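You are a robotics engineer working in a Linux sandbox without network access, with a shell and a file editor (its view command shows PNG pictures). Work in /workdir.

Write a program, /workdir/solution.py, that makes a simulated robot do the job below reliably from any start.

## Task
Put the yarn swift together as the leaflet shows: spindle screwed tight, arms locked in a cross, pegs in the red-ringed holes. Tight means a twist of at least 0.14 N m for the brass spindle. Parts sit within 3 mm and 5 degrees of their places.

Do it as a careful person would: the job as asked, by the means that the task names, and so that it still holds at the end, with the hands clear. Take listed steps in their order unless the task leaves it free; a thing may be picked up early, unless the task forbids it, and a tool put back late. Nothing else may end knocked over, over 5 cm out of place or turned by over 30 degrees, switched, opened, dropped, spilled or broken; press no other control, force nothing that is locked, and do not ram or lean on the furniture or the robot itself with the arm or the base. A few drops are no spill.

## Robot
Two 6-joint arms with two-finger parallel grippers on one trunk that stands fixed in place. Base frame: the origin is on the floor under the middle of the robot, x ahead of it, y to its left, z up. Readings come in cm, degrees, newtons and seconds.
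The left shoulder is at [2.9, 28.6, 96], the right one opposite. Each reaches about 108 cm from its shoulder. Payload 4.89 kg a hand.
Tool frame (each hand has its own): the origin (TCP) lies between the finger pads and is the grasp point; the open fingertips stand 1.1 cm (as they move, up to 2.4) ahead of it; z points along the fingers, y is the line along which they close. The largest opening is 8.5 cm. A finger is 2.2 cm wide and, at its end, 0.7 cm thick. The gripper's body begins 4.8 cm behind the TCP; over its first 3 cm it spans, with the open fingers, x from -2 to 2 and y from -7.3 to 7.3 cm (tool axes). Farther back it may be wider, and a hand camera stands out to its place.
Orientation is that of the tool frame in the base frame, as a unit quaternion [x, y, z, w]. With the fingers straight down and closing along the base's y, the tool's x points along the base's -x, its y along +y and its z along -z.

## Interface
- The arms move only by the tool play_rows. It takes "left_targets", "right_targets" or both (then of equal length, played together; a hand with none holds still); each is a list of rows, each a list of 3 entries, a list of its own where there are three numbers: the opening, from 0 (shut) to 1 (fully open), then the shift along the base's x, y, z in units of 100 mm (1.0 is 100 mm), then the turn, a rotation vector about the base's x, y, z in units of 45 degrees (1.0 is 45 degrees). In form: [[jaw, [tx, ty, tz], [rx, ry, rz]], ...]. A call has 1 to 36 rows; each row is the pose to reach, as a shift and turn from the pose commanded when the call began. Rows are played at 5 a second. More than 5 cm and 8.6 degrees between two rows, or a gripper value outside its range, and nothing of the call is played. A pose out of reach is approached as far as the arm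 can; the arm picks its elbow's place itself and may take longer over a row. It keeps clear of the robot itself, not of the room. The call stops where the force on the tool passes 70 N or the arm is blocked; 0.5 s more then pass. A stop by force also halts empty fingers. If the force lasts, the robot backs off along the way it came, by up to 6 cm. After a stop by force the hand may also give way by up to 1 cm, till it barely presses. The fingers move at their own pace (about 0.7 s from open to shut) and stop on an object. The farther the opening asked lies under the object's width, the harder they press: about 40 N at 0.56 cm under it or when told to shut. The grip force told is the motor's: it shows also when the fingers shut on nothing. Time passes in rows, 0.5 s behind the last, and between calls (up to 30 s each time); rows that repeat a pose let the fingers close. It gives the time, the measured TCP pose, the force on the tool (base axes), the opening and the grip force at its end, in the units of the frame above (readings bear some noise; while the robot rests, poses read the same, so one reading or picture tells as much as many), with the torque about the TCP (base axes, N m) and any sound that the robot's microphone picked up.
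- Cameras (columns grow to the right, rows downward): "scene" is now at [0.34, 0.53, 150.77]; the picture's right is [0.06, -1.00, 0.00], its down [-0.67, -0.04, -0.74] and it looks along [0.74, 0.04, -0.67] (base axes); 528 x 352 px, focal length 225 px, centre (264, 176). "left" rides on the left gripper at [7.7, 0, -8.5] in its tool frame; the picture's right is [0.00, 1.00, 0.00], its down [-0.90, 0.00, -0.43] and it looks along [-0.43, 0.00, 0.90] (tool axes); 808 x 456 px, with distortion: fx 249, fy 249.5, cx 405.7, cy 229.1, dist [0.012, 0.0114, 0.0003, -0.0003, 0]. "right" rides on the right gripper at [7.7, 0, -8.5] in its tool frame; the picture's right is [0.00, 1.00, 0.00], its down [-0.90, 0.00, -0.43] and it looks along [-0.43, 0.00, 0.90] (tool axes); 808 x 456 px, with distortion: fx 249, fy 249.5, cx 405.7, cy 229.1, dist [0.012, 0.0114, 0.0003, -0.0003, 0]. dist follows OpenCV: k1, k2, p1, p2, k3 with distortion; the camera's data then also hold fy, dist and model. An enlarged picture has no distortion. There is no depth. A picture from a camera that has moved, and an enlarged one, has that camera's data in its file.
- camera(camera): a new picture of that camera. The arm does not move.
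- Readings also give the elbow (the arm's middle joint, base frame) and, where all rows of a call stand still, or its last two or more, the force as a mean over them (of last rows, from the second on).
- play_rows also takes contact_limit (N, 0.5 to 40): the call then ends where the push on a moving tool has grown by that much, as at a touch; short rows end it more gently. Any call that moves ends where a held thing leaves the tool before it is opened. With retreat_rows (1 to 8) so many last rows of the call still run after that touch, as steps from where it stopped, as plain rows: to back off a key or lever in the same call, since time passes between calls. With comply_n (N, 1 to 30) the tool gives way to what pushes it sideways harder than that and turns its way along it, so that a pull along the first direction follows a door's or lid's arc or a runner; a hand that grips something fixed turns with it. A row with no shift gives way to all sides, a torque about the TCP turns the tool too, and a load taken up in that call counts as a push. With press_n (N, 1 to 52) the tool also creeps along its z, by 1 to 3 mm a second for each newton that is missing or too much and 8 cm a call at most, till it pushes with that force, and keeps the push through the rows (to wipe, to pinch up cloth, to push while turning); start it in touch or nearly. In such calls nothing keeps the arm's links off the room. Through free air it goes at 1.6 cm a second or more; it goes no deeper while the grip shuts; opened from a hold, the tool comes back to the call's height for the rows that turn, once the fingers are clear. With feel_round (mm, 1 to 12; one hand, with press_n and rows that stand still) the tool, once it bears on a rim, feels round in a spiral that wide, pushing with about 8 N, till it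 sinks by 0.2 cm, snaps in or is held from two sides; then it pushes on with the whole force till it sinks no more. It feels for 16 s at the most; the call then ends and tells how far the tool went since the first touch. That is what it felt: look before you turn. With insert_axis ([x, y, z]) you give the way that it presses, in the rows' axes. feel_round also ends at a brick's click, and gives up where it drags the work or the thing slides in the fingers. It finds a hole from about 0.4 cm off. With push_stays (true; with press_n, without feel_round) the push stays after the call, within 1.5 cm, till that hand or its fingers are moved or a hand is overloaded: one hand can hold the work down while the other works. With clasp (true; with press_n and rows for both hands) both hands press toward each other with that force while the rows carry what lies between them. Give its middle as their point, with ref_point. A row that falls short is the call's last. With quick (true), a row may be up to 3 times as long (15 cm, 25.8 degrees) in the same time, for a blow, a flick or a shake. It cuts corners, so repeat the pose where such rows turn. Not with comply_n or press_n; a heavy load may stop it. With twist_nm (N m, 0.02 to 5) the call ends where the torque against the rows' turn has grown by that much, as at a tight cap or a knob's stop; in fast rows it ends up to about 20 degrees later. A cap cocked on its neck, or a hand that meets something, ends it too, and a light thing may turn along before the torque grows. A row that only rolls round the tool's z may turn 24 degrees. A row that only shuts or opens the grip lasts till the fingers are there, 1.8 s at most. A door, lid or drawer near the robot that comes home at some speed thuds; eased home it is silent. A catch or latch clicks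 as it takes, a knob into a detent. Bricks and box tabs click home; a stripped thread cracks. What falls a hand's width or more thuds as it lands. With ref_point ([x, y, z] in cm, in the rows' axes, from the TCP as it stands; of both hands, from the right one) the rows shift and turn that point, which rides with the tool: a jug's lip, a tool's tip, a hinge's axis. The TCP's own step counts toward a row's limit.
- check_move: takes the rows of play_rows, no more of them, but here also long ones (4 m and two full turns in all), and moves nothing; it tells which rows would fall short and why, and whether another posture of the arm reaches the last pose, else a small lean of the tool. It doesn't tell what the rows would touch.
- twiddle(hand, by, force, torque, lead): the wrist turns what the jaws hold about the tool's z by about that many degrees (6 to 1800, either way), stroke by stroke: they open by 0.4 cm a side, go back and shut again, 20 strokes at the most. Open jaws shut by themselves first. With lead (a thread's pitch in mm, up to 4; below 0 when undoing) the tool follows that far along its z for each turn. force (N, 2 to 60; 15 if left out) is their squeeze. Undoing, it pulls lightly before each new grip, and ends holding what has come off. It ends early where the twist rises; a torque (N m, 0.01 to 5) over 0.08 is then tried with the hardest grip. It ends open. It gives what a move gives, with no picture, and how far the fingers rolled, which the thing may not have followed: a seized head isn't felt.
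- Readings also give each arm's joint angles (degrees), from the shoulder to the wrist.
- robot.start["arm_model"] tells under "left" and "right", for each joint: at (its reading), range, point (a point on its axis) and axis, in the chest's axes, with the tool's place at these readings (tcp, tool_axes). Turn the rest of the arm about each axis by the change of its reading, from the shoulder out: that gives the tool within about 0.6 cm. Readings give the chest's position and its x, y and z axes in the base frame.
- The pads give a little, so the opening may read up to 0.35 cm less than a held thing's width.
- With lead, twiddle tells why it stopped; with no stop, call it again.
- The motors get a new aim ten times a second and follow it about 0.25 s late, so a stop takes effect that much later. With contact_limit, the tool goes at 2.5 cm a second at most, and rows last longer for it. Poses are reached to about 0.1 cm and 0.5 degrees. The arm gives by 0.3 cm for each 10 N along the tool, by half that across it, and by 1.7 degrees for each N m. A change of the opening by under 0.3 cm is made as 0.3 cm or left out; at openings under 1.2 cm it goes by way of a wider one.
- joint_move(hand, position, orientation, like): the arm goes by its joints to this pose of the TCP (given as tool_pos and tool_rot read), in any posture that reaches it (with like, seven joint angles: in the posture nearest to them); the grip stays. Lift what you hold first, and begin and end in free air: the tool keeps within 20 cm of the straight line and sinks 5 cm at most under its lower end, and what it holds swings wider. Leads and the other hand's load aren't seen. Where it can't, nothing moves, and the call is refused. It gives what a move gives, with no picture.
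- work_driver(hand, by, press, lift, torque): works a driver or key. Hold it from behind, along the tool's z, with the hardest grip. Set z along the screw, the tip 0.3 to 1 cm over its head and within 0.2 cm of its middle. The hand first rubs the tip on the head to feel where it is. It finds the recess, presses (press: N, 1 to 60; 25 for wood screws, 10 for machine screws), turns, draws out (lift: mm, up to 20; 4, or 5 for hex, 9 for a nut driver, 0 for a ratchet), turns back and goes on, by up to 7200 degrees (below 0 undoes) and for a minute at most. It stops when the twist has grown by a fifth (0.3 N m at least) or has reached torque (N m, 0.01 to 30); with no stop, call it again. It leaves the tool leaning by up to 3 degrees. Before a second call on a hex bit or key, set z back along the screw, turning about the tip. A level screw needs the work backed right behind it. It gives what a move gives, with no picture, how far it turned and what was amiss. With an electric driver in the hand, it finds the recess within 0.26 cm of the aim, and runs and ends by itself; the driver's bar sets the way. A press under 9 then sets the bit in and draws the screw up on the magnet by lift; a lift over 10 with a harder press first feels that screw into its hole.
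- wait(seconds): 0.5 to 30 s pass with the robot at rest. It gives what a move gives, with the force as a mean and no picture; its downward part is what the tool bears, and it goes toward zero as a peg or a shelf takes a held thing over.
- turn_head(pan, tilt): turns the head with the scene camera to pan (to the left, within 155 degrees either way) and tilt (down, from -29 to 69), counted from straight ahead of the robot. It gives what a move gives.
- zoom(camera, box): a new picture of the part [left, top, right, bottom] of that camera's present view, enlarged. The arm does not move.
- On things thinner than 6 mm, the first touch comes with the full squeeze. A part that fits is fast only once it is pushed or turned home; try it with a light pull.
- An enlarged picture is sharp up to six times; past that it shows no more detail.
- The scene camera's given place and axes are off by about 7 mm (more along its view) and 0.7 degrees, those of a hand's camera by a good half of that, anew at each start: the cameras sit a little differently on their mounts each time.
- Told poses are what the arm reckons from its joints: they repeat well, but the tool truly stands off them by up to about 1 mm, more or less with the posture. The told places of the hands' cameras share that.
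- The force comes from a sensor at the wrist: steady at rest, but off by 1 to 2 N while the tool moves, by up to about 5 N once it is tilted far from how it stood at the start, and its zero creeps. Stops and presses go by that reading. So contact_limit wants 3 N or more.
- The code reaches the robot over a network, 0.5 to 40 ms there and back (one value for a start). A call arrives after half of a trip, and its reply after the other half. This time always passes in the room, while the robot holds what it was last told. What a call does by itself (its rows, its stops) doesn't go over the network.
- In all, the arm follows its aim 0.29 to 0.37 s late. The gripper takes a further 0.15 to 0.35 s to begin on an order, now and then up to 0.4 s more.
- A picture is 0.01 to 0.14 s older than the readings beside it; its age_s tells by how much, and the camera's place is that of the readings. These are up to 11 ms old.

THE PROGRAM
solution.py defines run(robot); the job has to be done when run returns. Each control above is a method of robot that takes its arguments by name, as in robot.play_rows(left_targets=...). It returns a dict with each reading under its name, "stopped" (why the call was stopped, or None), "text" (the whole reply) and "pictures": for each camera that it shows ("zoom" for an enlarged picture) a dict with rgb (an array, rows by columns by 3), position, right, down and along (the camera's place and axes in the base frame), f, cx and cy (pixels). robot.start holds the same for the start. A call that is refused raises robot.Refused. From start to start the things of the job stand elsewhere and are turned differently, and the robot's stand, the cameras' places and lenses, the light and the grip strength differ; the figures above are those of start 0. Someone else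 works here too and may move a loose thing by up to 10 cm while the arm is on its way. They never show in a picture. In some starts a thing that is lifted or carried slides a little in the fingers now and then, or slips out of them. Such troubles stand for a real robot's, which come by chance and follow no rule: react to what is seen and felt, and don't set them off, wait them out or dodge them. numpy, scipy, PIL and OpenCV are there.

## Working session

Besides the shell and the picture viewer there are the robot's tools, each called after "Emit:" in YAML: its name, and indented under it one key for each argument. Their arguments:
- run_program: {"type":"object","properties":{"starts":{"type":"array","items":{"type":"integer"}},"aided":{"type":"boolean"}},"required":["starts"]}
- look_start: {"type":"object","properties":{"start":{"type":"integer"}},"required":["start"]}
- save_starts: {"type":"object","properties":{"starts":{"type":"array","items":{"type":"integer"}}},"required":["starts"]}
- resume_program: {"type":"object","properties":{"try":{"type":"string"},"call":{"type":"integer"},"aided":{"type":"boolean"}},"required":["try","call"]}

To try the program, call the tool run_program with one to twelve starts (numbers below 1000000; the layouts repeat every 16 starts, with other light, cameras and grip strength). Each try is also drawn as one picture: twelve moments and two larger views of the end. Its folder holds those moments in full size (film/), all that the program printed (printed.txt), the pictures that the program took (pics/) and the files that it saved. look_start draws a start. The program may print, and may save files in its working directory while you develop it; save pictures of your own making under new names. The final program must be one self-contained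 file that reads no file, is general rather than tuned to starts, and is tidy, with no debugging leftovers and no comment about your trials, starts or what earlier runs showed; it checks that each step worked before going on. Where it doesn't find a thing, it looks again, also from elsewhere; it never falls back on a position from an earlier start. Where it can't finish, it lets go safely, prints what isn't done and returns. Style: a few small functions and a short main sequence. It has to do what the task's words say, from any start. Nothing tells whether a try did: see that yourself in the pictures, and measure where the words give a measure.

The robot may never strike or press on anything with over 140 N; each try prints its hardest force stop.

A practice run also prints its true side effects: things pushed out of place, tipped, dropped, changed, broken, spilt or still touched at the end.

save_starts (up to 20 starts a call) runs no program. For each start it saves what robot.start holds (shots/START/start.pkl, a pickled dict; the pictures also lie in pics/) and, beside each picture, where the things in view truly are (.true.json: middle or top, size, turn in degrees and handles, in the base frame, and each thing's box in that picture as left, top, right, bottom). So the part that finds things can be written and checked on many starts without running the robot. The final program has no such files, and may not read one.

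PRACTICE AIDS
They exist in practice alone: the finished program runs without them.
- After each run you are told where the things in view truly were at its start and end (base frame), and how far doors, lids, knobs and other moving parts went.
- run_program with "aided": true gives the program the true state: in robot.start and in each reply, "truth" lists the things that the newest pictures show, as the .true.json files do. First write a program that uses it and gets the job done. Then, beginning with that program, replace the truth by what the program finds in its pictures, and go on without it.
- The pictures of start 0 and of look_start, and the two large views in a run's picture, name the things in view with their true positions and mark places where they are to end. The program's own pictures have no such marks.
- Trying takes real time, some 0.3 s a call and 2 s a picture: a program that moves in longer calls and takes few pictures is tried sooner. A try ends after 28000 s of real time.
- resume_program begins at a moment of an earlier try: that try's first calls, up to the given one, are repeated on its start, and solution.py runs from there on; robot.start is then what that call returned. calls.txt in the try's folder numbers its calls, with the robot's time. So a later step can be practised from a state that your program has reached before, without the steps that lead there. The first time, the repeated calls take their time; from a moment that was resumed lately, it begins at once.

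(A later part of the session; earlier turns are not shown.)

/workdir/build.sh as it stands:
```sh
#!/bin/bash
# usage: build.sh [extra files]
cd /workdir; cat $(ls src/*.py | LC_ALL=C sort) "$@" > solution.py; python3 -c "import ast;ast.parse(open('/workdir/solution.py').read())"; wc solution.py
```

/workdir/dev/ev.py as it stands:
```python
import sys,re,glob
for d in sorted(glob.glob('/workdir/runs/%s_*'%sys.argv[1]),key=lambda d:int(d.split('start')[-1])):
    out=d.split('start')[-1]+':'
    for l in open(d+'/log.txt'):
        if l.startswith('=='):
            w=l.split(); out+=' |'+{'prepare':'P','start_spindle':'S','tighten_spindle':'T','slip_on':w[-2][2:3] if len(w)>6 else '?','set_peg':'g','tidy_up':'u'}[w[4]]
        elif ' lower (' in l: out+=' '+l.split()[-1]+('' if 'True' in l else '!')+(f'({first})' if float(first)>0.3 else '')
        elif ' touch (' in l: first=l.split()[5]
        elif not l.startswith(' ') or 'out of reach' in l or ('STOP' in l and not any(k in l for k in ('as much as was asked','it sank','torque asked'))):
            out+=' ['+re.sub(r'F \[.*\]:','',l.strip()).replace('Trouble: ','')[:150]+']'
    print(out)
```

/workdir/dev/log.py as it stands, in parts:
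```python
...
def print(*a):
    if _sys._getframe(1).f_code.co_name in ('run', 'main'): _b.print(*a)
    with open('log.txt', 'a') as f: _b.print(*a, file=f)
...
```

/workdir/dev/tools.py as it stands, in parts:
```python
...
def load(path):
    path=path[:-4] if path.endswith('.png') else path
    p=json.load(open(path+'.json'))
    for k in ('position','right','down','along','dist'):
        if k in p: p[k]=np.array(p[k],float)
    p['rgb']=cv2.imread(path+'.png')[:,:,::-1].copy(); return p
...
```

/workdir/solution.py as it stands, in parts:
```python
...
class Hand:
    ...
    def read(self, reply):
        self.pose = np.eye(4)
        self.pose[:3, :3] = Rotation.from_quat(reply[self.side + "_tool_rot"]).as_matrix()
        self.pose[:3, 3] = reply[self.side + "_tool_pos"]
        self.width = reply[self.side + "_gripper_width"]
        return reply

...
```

```bash
cd /workdir && sed -n 830,1228p solution.py
```

```text
    holds: list
    step: int  # in which they can go round the part's z
    skews: tuple = (0,)  # about the part's x, which the squeeze takes out
    shifting: tuple = ()  # more holds, good only for laying the part elsewhere


ARM_GRIPS = Grips(holds(np.outer((4.5, 6.5, 8.5, 10.5), -X), (0, -12, 12, -24), 1.6, 3.2), 180, (0, 5, -5, 10, -10))
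GRIPS = {
    SPINDLE: Grips(holds([0 * Z], (90, 78, 102), 1.0, KNOB_WIDTH), 10,
                   shifting=holds([2.6 * Z, 3.6 * Z], (90, 78, 102, 45), 1.6, PIN_WIDTH)),
    RING: Grips(holds([0 * Z], (0, -12, -24), 1.8, 3.6), 15),
    PALE: ARM_GRIPS,
    DARK: ARM_GRIPS,
    PEG: Grips(holds([PEG_HEAD * Z], (0, 10, 18, 26, 32, 38), 0.3, 1.6), 15),
    LYING_PEG: Grips(holds([5 * Z], (35, 45, 55), 1.5, 1.4), 10,
                     shifting=holds([2.5 * Z, 5 * Z, 7.5 * Z], (70, 90, 110), 1.5, 1.5)),
}
HAND_BACK = corners(hand_boxes(0)[3:])
SPARE_OPENING, RELEASE = 1.0, 1.4
TRIAL_OFFSETS = [0 * X] * 2 + [0.08 * heading(angle) for angle in (0, 180, 90, 270, 45, 225, 135, 315)]


def strain(bench, hand, T, opening, things, least_room=0.4):
    """How awkward a tool pose is, for its lean, roll, reach and tight room."""
    lean = angle_between(T[:3, 2], -Z)
    if lean > 58 or at(T, HAND_BACK)[:, 2].min() < bench.floor + 0.5:
        return np.inf
    spare, roll, forearm = hand.posture(T)
    spare = min(spare, hand.posture(raised(T, 5))[0])
    if spare < 0.5 or abs(roll) > 160 or forearm < bench.floor + 13:
        return np.inf
    room = clearance(T, opening, things)
    return (lean / 25) ** 2 + (roll / 150) ** 2 + 0.5 / spare + 1 / (room + 0.1) if room >= least_room else np.inf


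def effort(bench, part, poses, hands):
    """How awkward the easiest grip is on a part at one of some poses, were nothing in the way."""
    return min(10, *(strain(bench, hand, T @ hold, width, np.zeros((1, 3))) + (hold[0, 3] / 8) ** 2
                     for T, (hold, width), hand in product(poses, GRIPS[part].holds, hands)))


def plan(bench, part, T, goals, hands, anyhow=False):
    """The easiest way to take a part at T and bring it to one of the goals, which are (cost, pose).

    Returns the hand, its pose for the grip, the part's pose in it, its width and the goal; or None.
    Taken anyhow, the camera may be on either side and the fingers may have to squeeze in.
    """
    grips, things, bottom = GRIPS[part], bench.obstacles(without=T), at(T, part.body)[:, 2].min()
    choice, best, least = grips.holds, None, np.inf
    if anyhow:
        choice = [(hold @ pose(turn=side * Z), width) for hold, width in [*choice, *grips.shifting]
                  for side in (0, 180)]
    for hand, (hold, width) in product(hands, choice):
        opening = width + SPARE_OPENING
        tips = corners(hand_boxes(opening)[:1])
        placing, goal = min(((cost + strain(bench, hand, goal @ hold, opening, things), goal) for cost, goal in goals),
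                            key=lambda option: option[0])
        placing += (hold[0, 3] / 8) ** 2
        for spin, skew in product(range(0, 360, grips.step), grips.skews) if placing < least else ():
            aligned = T @ pose(turn=spin * Z) @ pose(turn=skew * X)
            lift = max(bottom + 0.12 - at(aligned @ hold, tips)[:, 2].min(), 0)
            tool = backed_off(aligned @ hold, lift)
            cost = placing + 3 * lift + abs(skew) / 8 + strain(bench, hand, tool, opening, things, 0 if anyhow else 0.4)
            if cost < least and lift < 0.8:
                best, least = (hand, tool, inv(tool) @ aligned, width, goal), cost
    return best


def free_places(bench, part, T, hands):
    """Goals on the mat before the foot, priced by how near other things lie and by how well these hands grip there.

    An arm lies best along the edge of the bench, and a round part across it, so that it cannot roll off.
    """
    things, (turn, height, _) = bench.obstacles(without=T), part.rest
    goals = []
    for yaw in range(15, 360, 30):
        lying, row = pose(turn=yaw * Z) @ pose(turn=turn), []
        risk = 30 * heading(yaw)[0] ** 2 if part in (PALE, DARK) else 4 * heading(yaw)[1] ** 2
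        for x, y in product(bench.boss[0] - [13, 11], bench.boss[1] + np.arange(-24, 25, 4)):
            goal = pose([x, y, bench.floor + height] - part.middle(lying) * [1, 1, 0]) @ lying
            room = cdist(at(goal, part.body)[:, :2], things[:, :2]).min()
            row.append((risk + 10 / (room + 0.1) + effort(bench, part, [goal], hands), goal))
        goals += sorted(row, key=lambda goal: goal[0])[:5]
    return goals


def take(bench, part, T, hand, tool, held, width):
    """Grips the part at T after a last look, and lifts it."""
    hand.open_to(width + SPARE_OPENING)
    bench.move(hand, backed_off(tool, 5))
    now, score = locate(part.shape, [hand.look(at(T, part.body))], T, [0.8, 0.8, 0.05, 0, 0, 3 * (part.rest[2] < 360)])
    if score < part.seen:
        raise Failed(f"the {part.name} is no longer where it was")
    tool = now @ inv(T) @ tool
    hand.go(backed_off(tool, 3), 0.05)
    if hand.touch(tool, 5) > 0.4:
        bench.solid.append(at(hand.pose, corners(hand_boxes(hand.width)[:1])))
        raise Failed(f"something is in the way of the fingers at the {part.name}")
    hand.grip(LYING_PEG if part is PEG else part, held, width)
    bench.loose.pop()
    hand.go(raised(hand.pose, 2.5))


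def pick(bench, name, goals, hands):
    """Takes a loose part in a grip that suits one of the goals. Returns the hand and that goal."""
    index = next((i for i, (part, _) in enumerate(bench.loose) if part.name == name), None)
    if index is None:
        bench.mirages.clear()
        raise Failed(f"the {name} is not to be seen")
    part, guess = bench.loose[index]
    T = bench.inspect(part, guess, [1.2, 1.2, 0.8, part.tilt, part.tilt, 6])
    if T is None:
        bench.mirages.append(part.middle(guess))
        raise Failed(f"the {name} is no longer where it was")
    bench.loose = bench.loose[:index] + bench.loose[index + 1:] + [(part, T)]
    direct = plan(bench, part, T, goals, hands)
    way = direct or plan(bench, part, T, free_places(bench, part, T, hands), bench.hands, anyhow=True)
    if not way:
        raise Failed(f"no hand can take the {name}")
    hand, tool, held, width, goal = way
    take(bench, part, T, hand, tool, held, width)
    if not direct:
        hand.origin = goal
        raise Failed(f"the {name} has to be laid down for another grip")
    hand.held = hand.hold()
    if np.linalg.norm(at(inv(hand.held)) - at(inv(held))) > 0.8:
        hand.touch(tool)
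        let_go(hand)
        raise Failed(f"the {name} slid in the fingers")
    return hand, goal


def is_down(hand, goal):
    """Whether the lowered part has not just given in the fingers, nor a peg just tipped or turned the cross."""
    off = at(hand.pose @ hand.hold(least=SEEN)) - at(goal)
    if np.linalg.norm(off) > 1.1 or off[2] > 0.55:
        return False
    if hand.part is not LYING_PEG:
        return True
    rim = hand.spot(RED_RIM, at(goal), (0.1, 0.1, 1.8))
    return rim is not None and rim[2] > goal[2, 3] - 0.5


def set_down(bench, hand, goal, rise, aim):
    """Lowers the held part to its goal from that far above, trying beside it where it sticks. Returns the goal.

    aim(bench, hand, goal) measures the goal and the hold anew, with the part held aside.
    """
    things, aside = bench.obstacles(), 4 + hand.part.body[:, 1].max()
    for offset in TRIAL_OFFSETS:
        above = raised(goal, rise) @ inv(hand.held)
        sides = [above @ pose(side * Y) for side in (aside, -aside)]
        bench.move(hand, hand.drawn_in(min(sides, key=lambda T: strain(bench, hand, T, hand.width, things))))
        goal = aim(bench, hand, goal)
        tool = goal @ pose(offset) @ inv(hand.held)
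        hand.go(raised(tool, rise), 0.02)
        if hand.lower(raised(tool, -0.1)) and is_down(hand, goal):
            return goal
        hand.go(raised(hand.pose, max(tool[2, 3] + rise - hand.pose[2, 3], 2.5)))
        hand.held = hand.hold()
    raise Failed(f"the {hand.part.name} does not go down into its place")


def let_go(hand):
    hand.open_to(hand.width + RELEASE)
    hand.go(hand.drawn_in(backed_off(hand.pose, 5), 0.3))


def put_back(bench, hand):
    """Lowers what the hand holds until it bears, if possible where it belongs, and lets go."""
    with suppress(Failed):
        hand.held = hand.hold()
    with suppress(Failed):
        bench.move(hand, hand.drawn_in(raised(hand.origin, 3) @ inv(hand.held)), alone=False)
    hand.lower(raised(hand.pose, bench.floor - 1.5 - at(hand.pose @ hand.held, hand.part.body)[:, 2].min()))
    let_go(hand)


# ---------------------------------------------------------------- the steps of the leaflet

PITCH_MM = 1.0
TIGHT = 0.22  # N m, with a margin over the 0.14 that is asked
TRIES = 7  # for each step


def aim_at_boss(bench, hand, goal):
    """Centres on the threaded hole."""
    hand.held = hand.hold()
    hole = hand.spot(BOSS, at(bench.seat(FOOT, 0, hand)), (0.7, 0.7, 0.05))
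    if hole is None:
        raise Failed("the foot is not where it was")
    return pose((hole - at(goal)) * [1, 1, 0]) @ goal


def aim_at_pin(bench, hand, goal):
    """Centres on the part that was fitted last; the dark arm is also turned across it."""
    hand.held = hand.hold()
    below = list(bench.fitted)[-1]
    guess = bench.seat(below, bench.yaw(below), hand)
    spread = [0.8, 0.8, 0.05, 0, 0, 15 * (below is PALE)]
    T, score = locate(below.shape, [hand.look(at(guess, below.body))], guess, spread)
    if score < SEEN:
        raise Failed(f"the {below.name} is not where it was")
    bench.fitted[below], bench.boss[:2] = T, at(T)[:2]
    yaw = bearing(goal[:3, 0])
    return bench.seat(hand.part, yaw + (below is PALE) * wrapped(bench.yaw(below) + 90 - yaw, 180), hand)


def aim_at_ring(bench, hand, goal):
    """The hand's own camera looks along the peg, so the other one tells its slant and depth."""
    ring = hand.spot(RED_RING, at(goal), (2.5, 2.5, 0.2))
    if ring is None:
        raise Failed("the red ring is not where it was")
    bench.turn_cross(wrapped(bearing(ring - bench.boss) - bench.yaw(PALE), 90))
    side = bench.other(hand).look_across(np.vstack([ring, at(hand.pose @ hand.held, PEG.body)]))
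    T, score = locate(RED_RING, [side], pose(ring), [1.2, 1.2, 0, 0, 0, 0], pose(ring - at(side.pose)) @ side.pose)
    if score > 1.5 * SEEN:
        side.pose = pose(ring - at(T)) @ side.pose
    hand.held = hand.hold([side])
    return pose(ring - at(goal)) @ goal


def pin_grip(T):
    """The tool pose that holds the spindle at T by the end of its pin."""
    return frame(at(T, 3.9 * Z), -T[:3, 2], -X)


def meetings(bench, taker):
    """Poses by the foot in which the spindle can change hands; best low, and far from the edge of the bench."""
    slant, things, goals = taker.sign * Y, bench.obstacles(), []
    for (back, aside), up in product(((5, 12), (11, 6), (12, 0)), (1.5, 3, 5, 8, 12)):
        T = frame(bench.boss - back * X - aside * slant + up * Z, Z + slant, Z - slant)
        goals.append((up / 3 + back / 5 + strain(bench, taker, pin_grip(T), 3, things, 1.0), T))
    return goals


def hand_over(bench, giver, taker, meeting):
    """Passes the spindle on, from a grip on its knob to one on its pin."""
    grip = pin_grip(meeting)
    bench.move(giver, meeting @ inv(giver.held))
    giver.held = giver.hold()
    giver.go(meeting @ inv(giver.held), 0.05)
    taker.open_to(3)
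    bench.move(taker, grip @ pose(-7 * Z), alone=False)
    try:
        if taker.touch(grip, 6) > 0.3:
            raise Failed("the hands met at the hand-over")
        taker.grip(SPINDLE, inv(taker.pose) @ meeting, PIN_WIDTH)
        giver.open_to(KNOB_WIDTH + 2)
    finally:
        empty = giver if taker.part else taker
        empty.go(empty.pose @ pose(-8 * Z))


def catch_thread(hand):
    """Gives the spindle its first turn without letting go. Tells whether it then withstands a light pull."""
    lever = at(hand.pose) - at(hand.pose @ hand.held)
    turns = np.outer(np.linspace(-8, -288, 36), Z)
    hand.play(pose(turn=turns)[:, :3, :3] @ lever - lever, turns, press_n=6, twist_nm=0.15)
    return hand.glide(raised(hand.pose, 1), 0.15, contact_limit=4) and hand.width > EMPTY


def screwing_hand(bench):
    """Of the hands that reach the boss, the one that is farther from the spindle."""
    able = [hand for hand in bench.hands if hand.posture(hand.upright(bench.boss + 9 * Z))[0] > 0.4]
    return max(able or [bench.nearest(bench.boss)], key=lambda hand: gap(hand.base, bench.whereabouts(SPINDLE)))


def start_spindle(bench):
    """Stands the spindle on the boss and turns it until its thread holds."""
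    taker = screwing_hand(bench)
    giver, meeting = pick(bench, SPINDLE.name, meetings(bench, taker), [bench.other(taker)])
    hand_over(bench, giver, taker, meeting)
    tip_on_boss = np.array([*bench.boss[:2], taker.boss_level - STUB_TIP])
    for _ in range(3):
        goal = frame(tip_on_boss, Z, (taker.upright(tip_on_boss, 145) @ taker.held)[:3, 0])
        set_down(bench, taker, goal, 3.0, aim_at_boss)
        if catch_thread(taker):
            bench.fitted[SPINDLE] = bench.seat(SPINDLE)
            return let_go(taker)
    raise Failed("the thread does not catch")


def tighten_spindle(bench):
    """Turns the knob until the twist has risen to TIGHT, and looks whether it lies on the boss."""
    hand = bench.nearest(bench.boss)
    T = bench.inspect(SPINDLE, raised(bench.seat(SPINDLE), 0.4), [0.5, 0.5, 0.8, 2, 2, 0], hand)
    if T is None:
        del bench.fitted[SPINDLE]
        raise Failed("the spindle does not stand in the foot")
    bench.boss[:2] = at(T)[:2]
    grip = hand.upright(at(T) + 1.9 * Z)
    hand.open_to(KNOB_WIDTH + RELEASE)
    bench.move(hand, raised(grip, 5.5))
    if hand.touch(grip) > 0.3:
        raise Failed("something is in the way of the fingers at the knob")
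    for _ in range(5):
        room = hand.pose[2, 3] - FINGERTIP - hand.boss_level - 0.15
        turn = float(np.clip(3600 * room / PITCH_MM, 180, 1800))
        stop = hand.read(bench.robot.twiddle(hand=hand.side, by=turn, force=20, torque=TIGHT, lead=PITCH_MM))["stopped"]
        if stop or turn < 1800:
            break
    let_go(hand)
    if "torque asked" not in (stop or "") or not bench.sits(SPINDLE, bench.seat(SPINDLE, 0, hand), 0.33, hand):
        raise Failed("the spindle is not tight on the boss")
    bench.tight = True


def places(bench, part, yaw):
    """The poses that the part may have once fitted, with the pale arm at this yaw; for a peg, in the first hole."""
    if part is DARK:
        return [bench.seat(DARK, yaw + turn) for turn in (90, -90)]
    seat = bench.seat(part, yaw) @ pose(RED_HOLE * X * (part is not RING))
    return [seat @ pose(turn=spin * Z) for spin in range(0, 360, 15)]


def cross_goals(bench):
    """Poses for the pale arm, priced by how near they come to loose parts and how hard they make the later steps."""
    others = np.concatenate([np.zeros((1, 3))] + [at(T, kind.body) for kind, T in bench.loose if kind in (DARK, PEG)])

    def later(part, yaw):
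        return effort(bench, part, places(bench, part, yaw), [bench.nearest(bench.whereabouts(part))])

    goals = []
    for yaw in range(0, 180, 10):
        room = cdist(at(bench.seat(PALE, yaw), PALE.body)[:, :2], others[:, :2]).min()
        cost = 3 * max(2.5 - room, 0) + later(DARK, yaw) + max(later(PEG, yaw + turn) for turn in range(0, 360, 90))
        goals += [(cost, bench.seat(PALE, yaw + end)) for end in (0, 180)]
    return goals


def slip_on(bench, part):
    """Puts the ring or an arm over the pin."""
    yaw = bench.yaw(PALE) if part is DARK else 0
    goals = cross_goals(bench) if part is PALE else [(0, T) for T in places(bench, part, yaw)]
    hand, goal = pick(bench, part.name, goals, bench.hands)
    rise = SPINDLE.seat + PIN_TOP + 1 - part.seat - part.body[:, 2].min()
    bench.fitted[part] = set_down(bench, hand, bench.seat(part, bearing(goal[:3, 0]), hand), rise, aim_at_pin)
    let_go(hand)
    if not bench.sits(part, bench.fitted.pop(part), 0.4, hand):
        raise Failed(f"the {part.name} does not sit in its place")


def set_peg(bench):
    """Puts a peg into the empty red hole that is farthest off."""
    shoulder = bench.nearest(bench.whereabouts(PEG)).base
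    number = max(set(range(4)) - bench.pegged, key=lambda n: gap(at(bench.hole(n)), shoulder))
    goals = [(0, T) for T in places(bench, PEG, bench.yaw(PALE) + 90 * number)]
    hand, goal = pick(bench, PEG.name, goals, bench.hands)
    seat = set_down(bench, hand, raised(goal, hand.boss_level - bench.boss[2]), 4.2, aim_at_ring)
    bench.pegged.add(number)
    let_go(hand)
    if not bench.sits(PEG, seat, 1.1, hand):
        bench.pegged.remove(number)
        raise Failed("the peg does not stand in its hole")


def prepare(bench):
    """Finds the foot and calibrates both cameras on it, once; then looks where everything lies."""
    if bench.boss is None:
        bench.find_foot()
    for hand in bench.hands:
        if hand.boss_level is None:
            bench.calibrate(hand)
    bench.survey()


def tidy_up(bench):
    """Takes both hands away, the empty one first, and puts back what the other still holds."""
    for hand in sorted(bench.hands, key=lambda hand: hand.part is not None):
        if hand.part and hand.width > EMPTY:
            put_back(bench, hand)
        hand.open_to(hand.width + RELEASE)
        bench.park(hand)


def steps_left(bench):
    """What is still to do, in the leaflet's order, as (words, function, further arguments)."""
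    steps = [(SPINDLE in bench.fitted, "set the spindle into the foot", start_spindle, []),
             (bench.tight, "screw the spindle tight", tighten_spindle, [])]
    steps += [(part in bench.fitted, f"put on the {part.name}", slip_on, [part]) for part in (RING, PALE, DARK)]
    steps += [(len(bench.pegged) > n, f"set peg {n + 1} of 4", set_peg, []) for n in range(4)]
    return [step for done, *step in steps if not done]


def run(robot):
    bench, tries = Bench(robot), Counter()
    while steps_left(bench) and max(tries.values(), default=0) < TRIES:
        try:
            prepare(bench)
            for _, step, arguments in steps_left(bench):
                step(bench, *arguments)
        except (Failed, robot.Refused) as trouble:
            print("Trouble:", trouble)
        tries[len(steps_left(bench))] += 1
        with suppress(Failed, robot.Refused):
            tidy_up(bench)
    for words, _, _ in steps_left(bench):
        print("Not done:", words)
```

```bash
cd /workdir && ls runs/030_start116/pics | grep png | sed -n 18,32p; ls runs/030_start116/film; cat dev/log.py; cat dev/e.sh
```

```text
040_zoom.png
043_zoom.png
045_zoom.png
048_zoom.png
050_zoom.png
052_zoom.png
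056_zoom.png
059_zoom.png
061_zoom.png
065_zoom.png
067_zoom.png
070_zoom.png
073_zoom.png
075_zoom.png
080_zoom.png
00_0s.png
01_45s.png
02_83s.png
03_121s.png
04_182s.png
05_235s.png
06_305s.png
07_380s.png
08_575s.png
09_713s.png
10_885s.png
11_1048s.png


# ---- development logging
import time as _time, sys as _sys, pickle as _pickle
np.set_printoptions(precision=2, suppress=True, linewidth=200)
_n = [0]; _last = {}
import builtins as _b
def print(*a):
    if _sys._getframe(1).f_code.co_name in ('run', 'main'): _b.print(*a)
    with open('log.txt', 'a') as f: _b.print(*a, file=f)
def _rgb(view):
    c = view.colour; l, a, b = c[..., 0], c[..., 1] / 1.5, c[..., 2] / 1.2
    g = l - (a - b) / 3
    return np.uint8(np.clip(np.exp(np.dstack([g - b, g, g + a])) - 25, 0, 255))
def _name(shape):
    for k, v in globals().items():
        if v is shape or (isinstance(v, Part) and v.shape is shape): return k
_locate = locate
def locate(shape, views, guess, spread, axes=None):
    T, s = _locate(shape, views, guess, spread, axes)
    who = _sys._getframe(1).f_code.co_name.replace('<genexpr>', 'inspect')
    if who in ('search',) or (who == 'calibrate' and s > 0.45): return T, s
    _n[0] += 1
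    A = np.eye(4) if axes is None else axes
    print(f"  #{_n[0]} t{_last.get('t')} {who} {_name(shape)} score {s:.2f} at {at(T)} moved {A[:3,:3].T@(at(T)-at(guess))} turned {A[:3,:3].T@turn_between(guess,T)} pics {[v.no for v in views]}")
    ims = []
    for view in views[:2]:
        img = _rgb(view)
        pts, px, nr, sh = (a[0] for a in view.trace(shape, T[None]))
        sh = sh & ~shape.hidden(pts, at(inv(T), at(view.pose)))
        for p, n in zip(px[sh], nr[sh]):
            t = np.array([n[1], -n[0]]) * 2
            cv2.line(img, tuple(np.int32((p - t) * 16)), tuple(np.int32((p + t) * 16)), (255, 0, 255), 1, cv2.LINE_AA, 4)
        cv2.putText(img, f"{_n[0]} {who} {_name(shape)} {s:.2f}", (5, 28), 0, 1.0, (0, 255, 255), 2)
        ims.append(img)
    cv2.imwrite(f"fit{_n[0]:03d}.jpg", ims[-1], [1, 85])
    with open('fits.pkl', 'ab') as f:
        _pickle.dump((_n[0], who, _name(shape), [(v.no, v.err) for v in views], guess, spread, axes, T, s), f)
    return T, s
_vinit = View.__init__; _pics = [0]
def _init(self, picture, err):
    _vinit(self, picture, err); _pics[0] += 1; self.no, self.err = _pics[0], err
View.__init__ = _init
_read = Hand.read
def _rd(self, reply):
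    _last['t'] = reply.get('t'); r = _read(self, reply)
    if reply.get('stopped'):
        print(f"  t{reply.get('t')} {self.side} STOP at {at(self.pose)} w {self.width} F {reply[self.side+'_force']} T {reply[self.side+'_ft_torque']}: {reply['stopped'][:150]}")
    for line in reply.get('text', '').split('\n'):
        if any(k in line for k in ('sound', 'heard', 'rolled', 'first touch', 'short')): print('     ', line[:200])
    return r
Hand.read = _rd
def _wrap(owner, name, show):
    f = owner[name] if isinstance(owner, dict) else getattr(owner, name)
    def g(*a, **k):
        t = _time.process_time(); r = f(*a, **k)
        print(f"  t{_last.get('t')} {name} ({_time.process_time()-t:.1f}s): {show(a, r)}"); return r
    g.__name__ = name
    if isinstance(owner, dict): owner[name] = g
    else: setattr(owner, name, g)
_wrap(Bench, 'survey', lambda a, r: f"boss {a[0].boss} " + ' '.join(f"{p.name}{at(T)}" for p, T in a[0].loose))
_wrap(Bench, 'calibrate', lambda a, r: f"{a[1].side} boss {a[0].boss} err {at(a[1].mount_error)} {turn_between(np.eye(4),a[1].mount_error)}")
_wrap(Hand, 'touch', lambda a, r: f"{a[0].side} short {r:.2f} at {at(a[0].pose)} miss {at(a[0].pose)-at(a[1])}")
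_wrap(Hand, 'grip', lambda a, r: f"{a[0].side} {a[1].name} width {a[0].width}")
_wrap(Hand, 'lower', lambda a, r: f"{a[0].side} {r} rest {a[0].pose[2,3]-a[1][2,3]:.2f}")
_wrap(globals(), 'plan', lambda a, r: 'none' if r is None else f"{a[1].name} {r[0].side} tool {at(r[1])} z {r[1][:3,2]} posture {np.array(r[0].posture(r[1]))} held {at(r[2])} clear {clearance(r[1],r[3]+SPARE_OPENING,a[0].obstacles(a[2])):.1f}" + f" width {r[3]} goal {at(r[4])} yaw {bearing(r[4][:3,0]):.0f} posture {np.array(r[0].posture(r[4]@inv(r[2])))} clear {clearance(r[4]@inv(r[2]),r[3]+1,a[0].obstacles(a[2])):.1f}" )
def _announce(name):
    f = globals()[name]
    def g(bench, *a):
        print(f"== t{_last.get('t')} cpu {_time.process_time():.0f} {name} {[getattr(x,'name',x) for x in a]}")
        return f(bench, *a)
    globals()[name] = g
for _k in ('prepare', 'start_spindle', 'tighten_spindle', 'slip_on', 'set_peg', 'tidy_up'): _announce(_k)
python3 /workdir/dev/ev.py $1 | sed 's/; the commanded[^]]*\]/]/g; s/stopped in row [0-9]* ([a-z]* hand): //g; s/\[the [a-z]* hand was stopped on its way\]//g; s/ has to be laid down for another grip/ SHIFT/g; s/the held thing left the tool/LOST/g' | cut -c1-700
```

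```bash
cd /workdir && cat runs/030_start117/printed.txt; cat mont.py; python3 mont.py /tmp/m116.png 2 0.8 runs/030_start116/pics/087_zoom.png runs/030_start116/pics/091_zoom.png; python3 - <<'E'
import json
for n in ('087','091'):
    print(json.load(open(f'runs/030_start116/pics/{n}_zoom.json')))
E
```

```text
Trouble: the bearing ring slipped out
Trouble: the bearing ring slipped out
Trouble: the bearing ring slipped out
Trouble: the bearing ring has to be laid down for another grip
Trouble: the bearing ring slipped out
Trouble: the pale arm slipped out
import sys, cv2, numpy as np
def mont(files, out, cols=2, scale=1.0):
    ims=[cv2.imread(f) for f in files]
    h=max(i.shape[0] for i in ims); w=max(i.shape[1] for i in ims)
    res=[]
    for f,i in zip(files,ims):
        c=np.zeros((h,w,3),np.uint8); c[:i.shape[0],:i.shape[1]]=i
        c=cv2.resize(c,None,fx=scale,fy=scale,interpolation=cv2.INTER_AREA if scale<1 else cv2.INTER_CUBIC)
        cv2.putText(c,f[-34:],(4,14),0,0.45,(0,255,255),1)
        res.append(c)
    while len(res)%cols: res.append(np.zeros_like(res[0]))
    cv2.imwrite(out,np.vstack([np.hstack(res[i:i+cols]) for i in range(0,len(res),cols)]))
if __name__=='__main__':
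    mont(sys.argv[4:],sys.argv[1],int(sys.argv[2]),float(sys.argv[3]))
{'position': [84.79, -8.97, 90.27], 'right': [0.9136, -0.4064, -0.0102], 'down': [-0.3938, -0.8908, 0.2266], 'along': [-0.1012, -0.203, -0.974], 'f': 1039.1, 'cx': 431.4, 'cy': 43.1, 'age_s': 0.034}
{'position': [69.66, -13.94, 85.69], 'right': [-0.3754, 0.8348, 0.4027], 'down': [0.7273, -0.004, 0.6863], 'along': [0.5746, 0.5506, -0.6057], 'f': 868.6, 'cx': 426.7, 'cy': 111.6, 'age_s': 0.024}
```

View /tmp/m116.png

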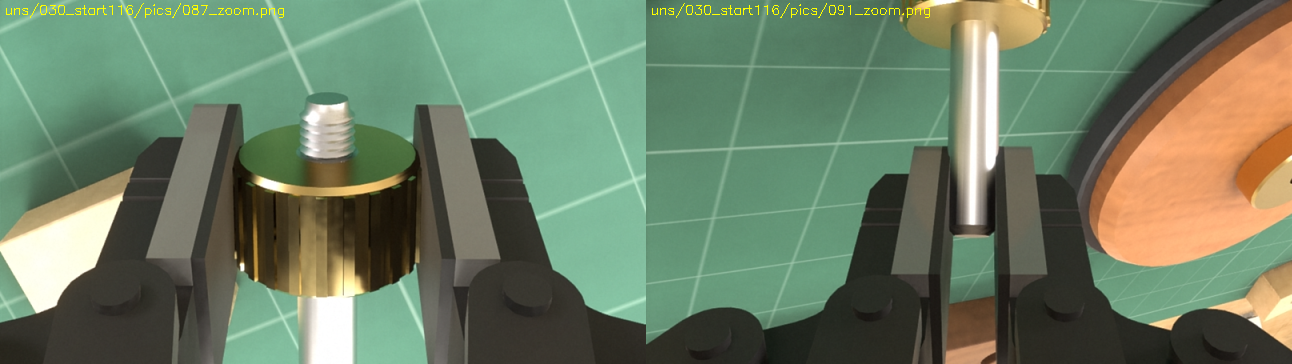

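View /workdir/runs/030_start116/film.png

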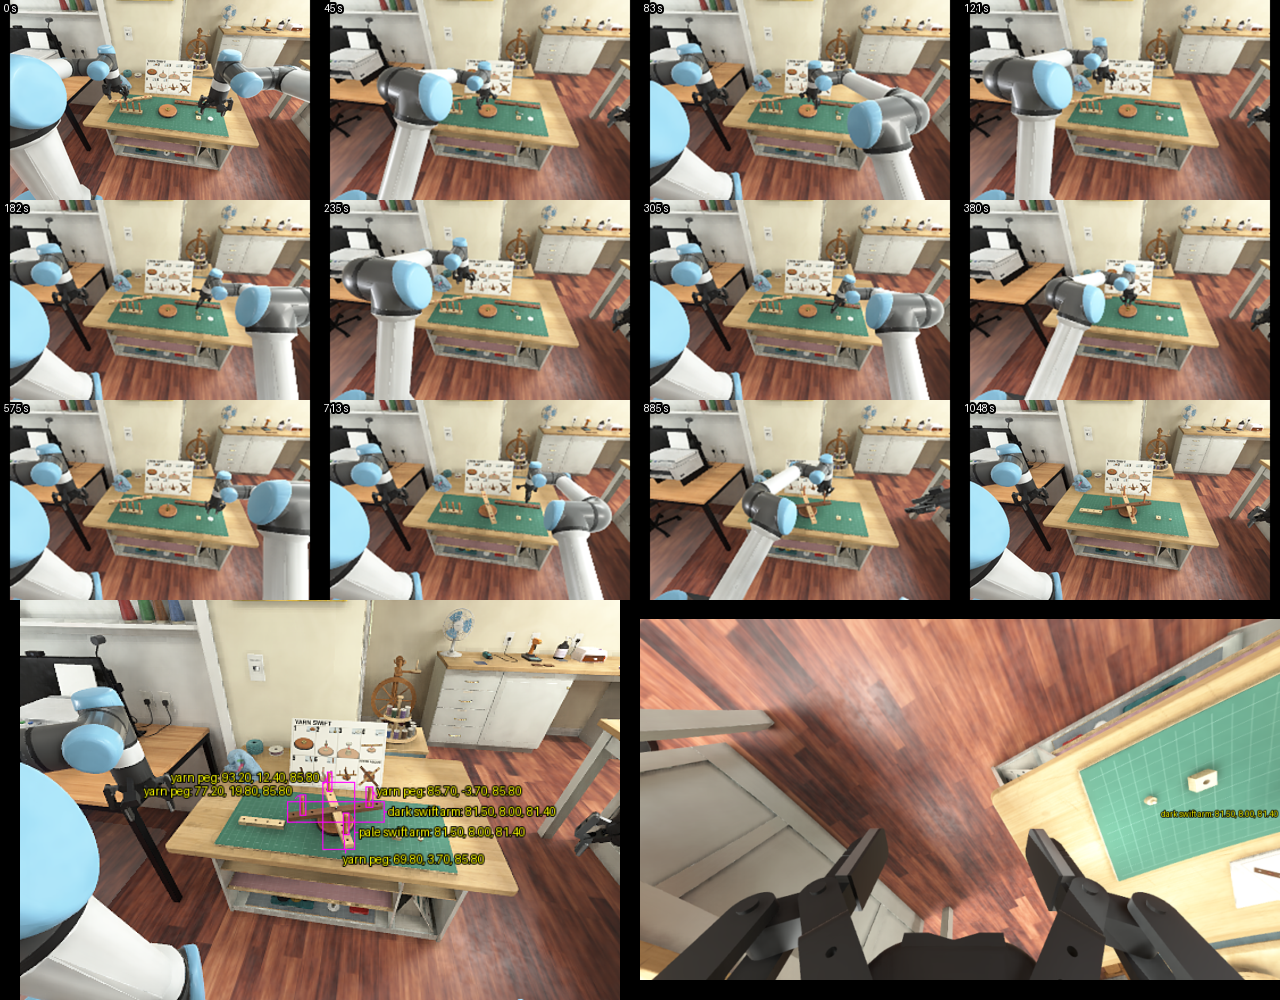

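```bash
cd /workdir && python3 - <<'E'
import json,glob,re
calls=[l.split() for l in open('runs/030_start117/calls.txt')]
z=[c for c in calls if c[-1]=='zoom']
fs=sorted(glob.glob('runs/030_start117/pics/*_zoom.json'), key=lambda f:int(f.split('/')[-1].split('_')[0]))
print(len(z),len(fs),calls[-1])
for c,f in zip(z,fs):
    d=json.load(open(f))
    if 330<float(c[1])<1150 and d['position'][2]<104: print(c[0],c[1],f.split('/')[-1][:-10],d['position'],d['f'])
E
```

```text
194 194 ['624', '1626.6', 's', 'play_rows']
111 427.2 136 [70.44, 10.59, 99.81] 1458.4
113 429.1 138 [68.25, 3.49, 99.96] 1476.5
117 442.1 143 [64.82, -24.8, 93.43] 1496.0
119 444.0 145 [64.81, -31.99, 93.35] 1494.2
122 448.1 148 [69.75, -28.35, 91.82] 1386.1
128 457.7 154 [69.83, -28.41, 89.4] 981.0
150 534.0 179 [68.73, -10.65, 92.64] 1495.1
152 535.8 181 [70.16, -17.74, 92.53] 1493.4
155 540.0 184 [74.24, -11.53, 91.12] 1386.1
161 549.8 190 [74.15, -11.53, 88.56] 981.0
165 557.8 194 [77.71, -5.76, 95.57] 988.4
166 558.3 195 [77.71, -5.76, 95.59] 1234.9
188 631.1 220 [70.35, -2.84, 94.64] 1495.1
190 633.0 222 [72.61, -9.82, 94.62] 1493.4
193 639.2 225 [80.81, -0.87, 95.66] 1403.8
219 718.9 253 [71.32, -1.81, 94.54] 1496.6
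223 724.2 257 [73.55, -8.65, 94.49] 1494.2
226 732.3 260 [82.54, 3.85, 94.91] 1403.8
233 743.6 267 [82.59, 3.92, 92.31] 1034.3
261 834.7 297 [55.23, -9.34, 92.52] 1496.0
263 836.6 299 [57.3, -16.09, 92.46] 1493.4
266 841.2 303 [60.57, -11.19, 90.79] 1368.8
271 849.5 308 [60.53, -11.16, 88.15] 969.4
293 925.4 331 [60.69, -1.91, 94.42] 1496.6
295 927.3 333 [63.21, -8.47, 94.35] 1493.4
300 942.4 339 [63.51, -5.02, 87.83] 1321.9
306 952.4 345 [63.32, -4.48, 85.27] 885.0
310 960.7 349 [74.01, 5.45, 96.73] 1049.8
311 961.2 350 [74.01, 5.45, 96.73] 1456.9
315 969.8 354 [77.27, 0.61, 92.12] 1060.8
322 981.2 361 [70.48, 10.51, 96.9] 1495.1
324 983.1 363 [68.27, 3.57, 96.94] 1493.4
328 993.0 368 [77.58, 34.18, 93.47] 436.5
330 994.9 370 [77.82, 27.01, 93.46] 429.7
333 1002.4 373 [89.82, 34.12, 91.0] 350.6
338 1011.2 378 [89.81, 34.14, 88.45] 350.9
361 1095.0 402 [77.52, 33.68, 93.42] 433.5
363 1096.9 404 [77.64, 26.37, 93.44] 430.0
366 1104.6 408 [89.89, 33.68, 91.01] 350.6
372 1114.6 414 [89.98, 33.58, 88.52] 350.9
377 1130.8 419 [76.5, 7.15, 95.53] 350.9
378 1131.9 420 [76.5, 7.15, 95.54] 1278.1
383 1142.6 425 [78.36, 1.92, 91.47] 350.9
```

```bash
cd /workdir && P=runs/030_start117/pics; python3 mont.py /tmp/m117.png 3 0.55 $P/154_zoom.png $P/190_zoom.png $P/194_zoom.png $P/195_zoom.png $P/225_zoom.png $P/260_zoom.png $P/267_zoom.png $P/308_zoom.png $P/345_zoom.png; sed -n '122,134p;155,172p;193,202p;226,240p;266,276p' runs/030_start117/calls.txt | tr '\n' ';'
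```

```text
122 448.1 s zoom;123 449.5 s play_rows;124 450.8 s play_rows;125 454.2 s play_rows;126 456.1 s play_rows;127 457.7 s play_rows;128 457.7 s zoom;129 460.6 s play_rows;130 464.5 s play_rows;131 465.9 s play_rows;132 467.8 s play_rows;133 473.6 s play_rows;134 477.5 s play_rows;155 540.0 s zoom;156 541.4 s play_rows;157 542.6 s play_rows;158 546.1 s play_rows;159 548.1 s play_rows;160 549.8 s play_rows;161 549.8 s zoom;162 552.9 s play_rows;163 556.1 s play_rows;164 557.7 s play_rows;165 557.8 s zoom;166 558.3 s zoom;167 560.2 s play_rows;168 561.6 s play_rows;169 563.5 s play_rows;170 564.7 s play_rows;171 571.2 s play_rows;172 575.1 s play_rows;193 639.2 s zoom;194 640.6 s play_rows;195 641.8 s play_rows;196 645.5 s play_rows;197 647.3 s play_rows;198 648.5 s play_rows;199 650.0 s play_rows;200 651.8 s play_rows;201 653.1 s play_rows;202 658.9 s play_rows;226 732.3 s zoom;227 733.7 s play_rows;228 735.0 s play_rows;229 738.4 s play_rows;230 740.5 s play_rows;231 742.1 s play_rows;232 743.6 s play_rows;233 743.6 s zoom;234 746.3 s play_rows;235 752.2 s play_rows;236 756.3 s play_rows;237 760.1 s play_rows;238 761.4 s play_rows;239 762.7 s play_rows;240 764.0 s play_rows;266 841.2 s zoom;267 842.6 s play_rows;268 846.0 s play_rows;269 847.9 s play_rows;270 849.5 s play_rows;271 849.5 s zoom;272 852.6 s play_rows;273 855.4 s play_rows;274 856.8 s play_rows;275 858.6 s play_rows;276 864.9 s play_rows;
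```

View /tmp/m117.png

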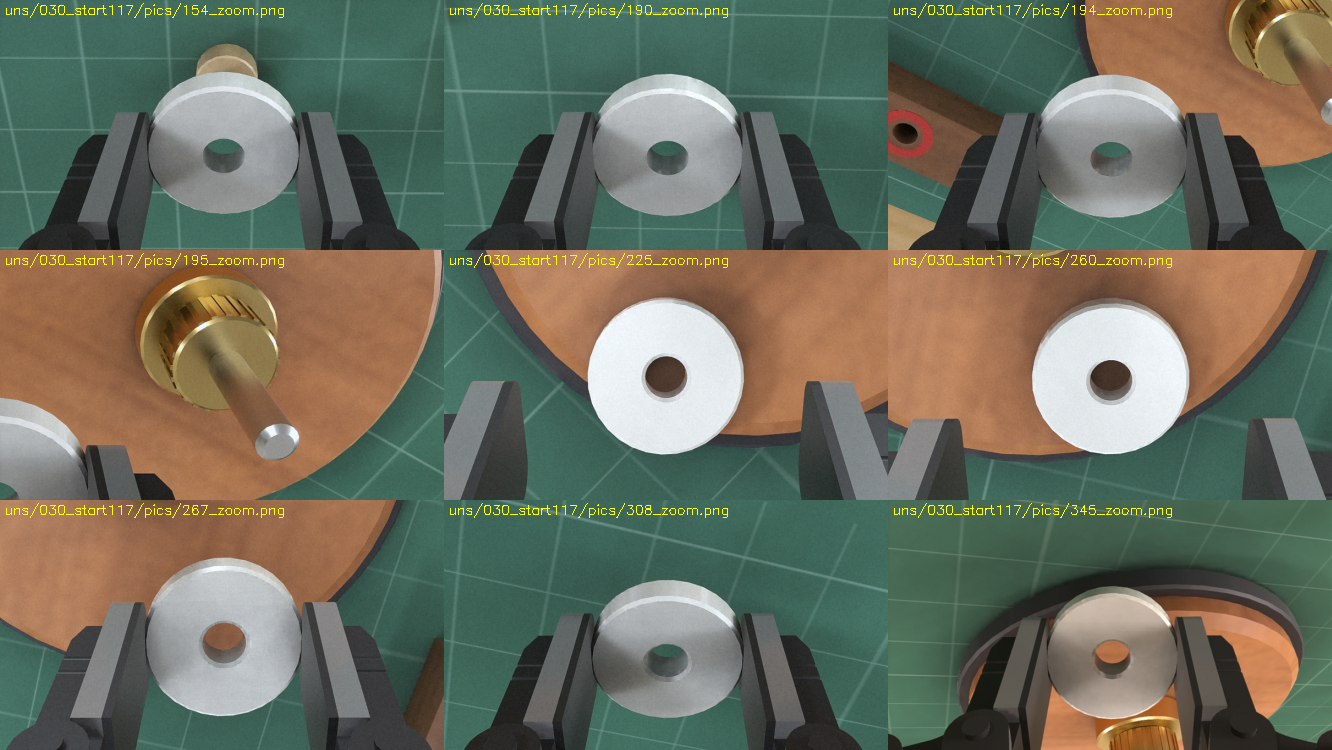

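```bash
cd /workdir && cp solution.py dev/solution_run030.py && sed -i 's/^TRIES = 7  #/TRIES = 10  #/' src/*.py && ./build.sh && diff dev/solution_run030.py solution.py; python3 -c "import ast;ast.parse(open('solution.py').read())"
```

```text
 1228  7860 60269 solution.py
1012c1012
< TRIES = 7  # for each step
---
> TRIES = 10  # for each step
```

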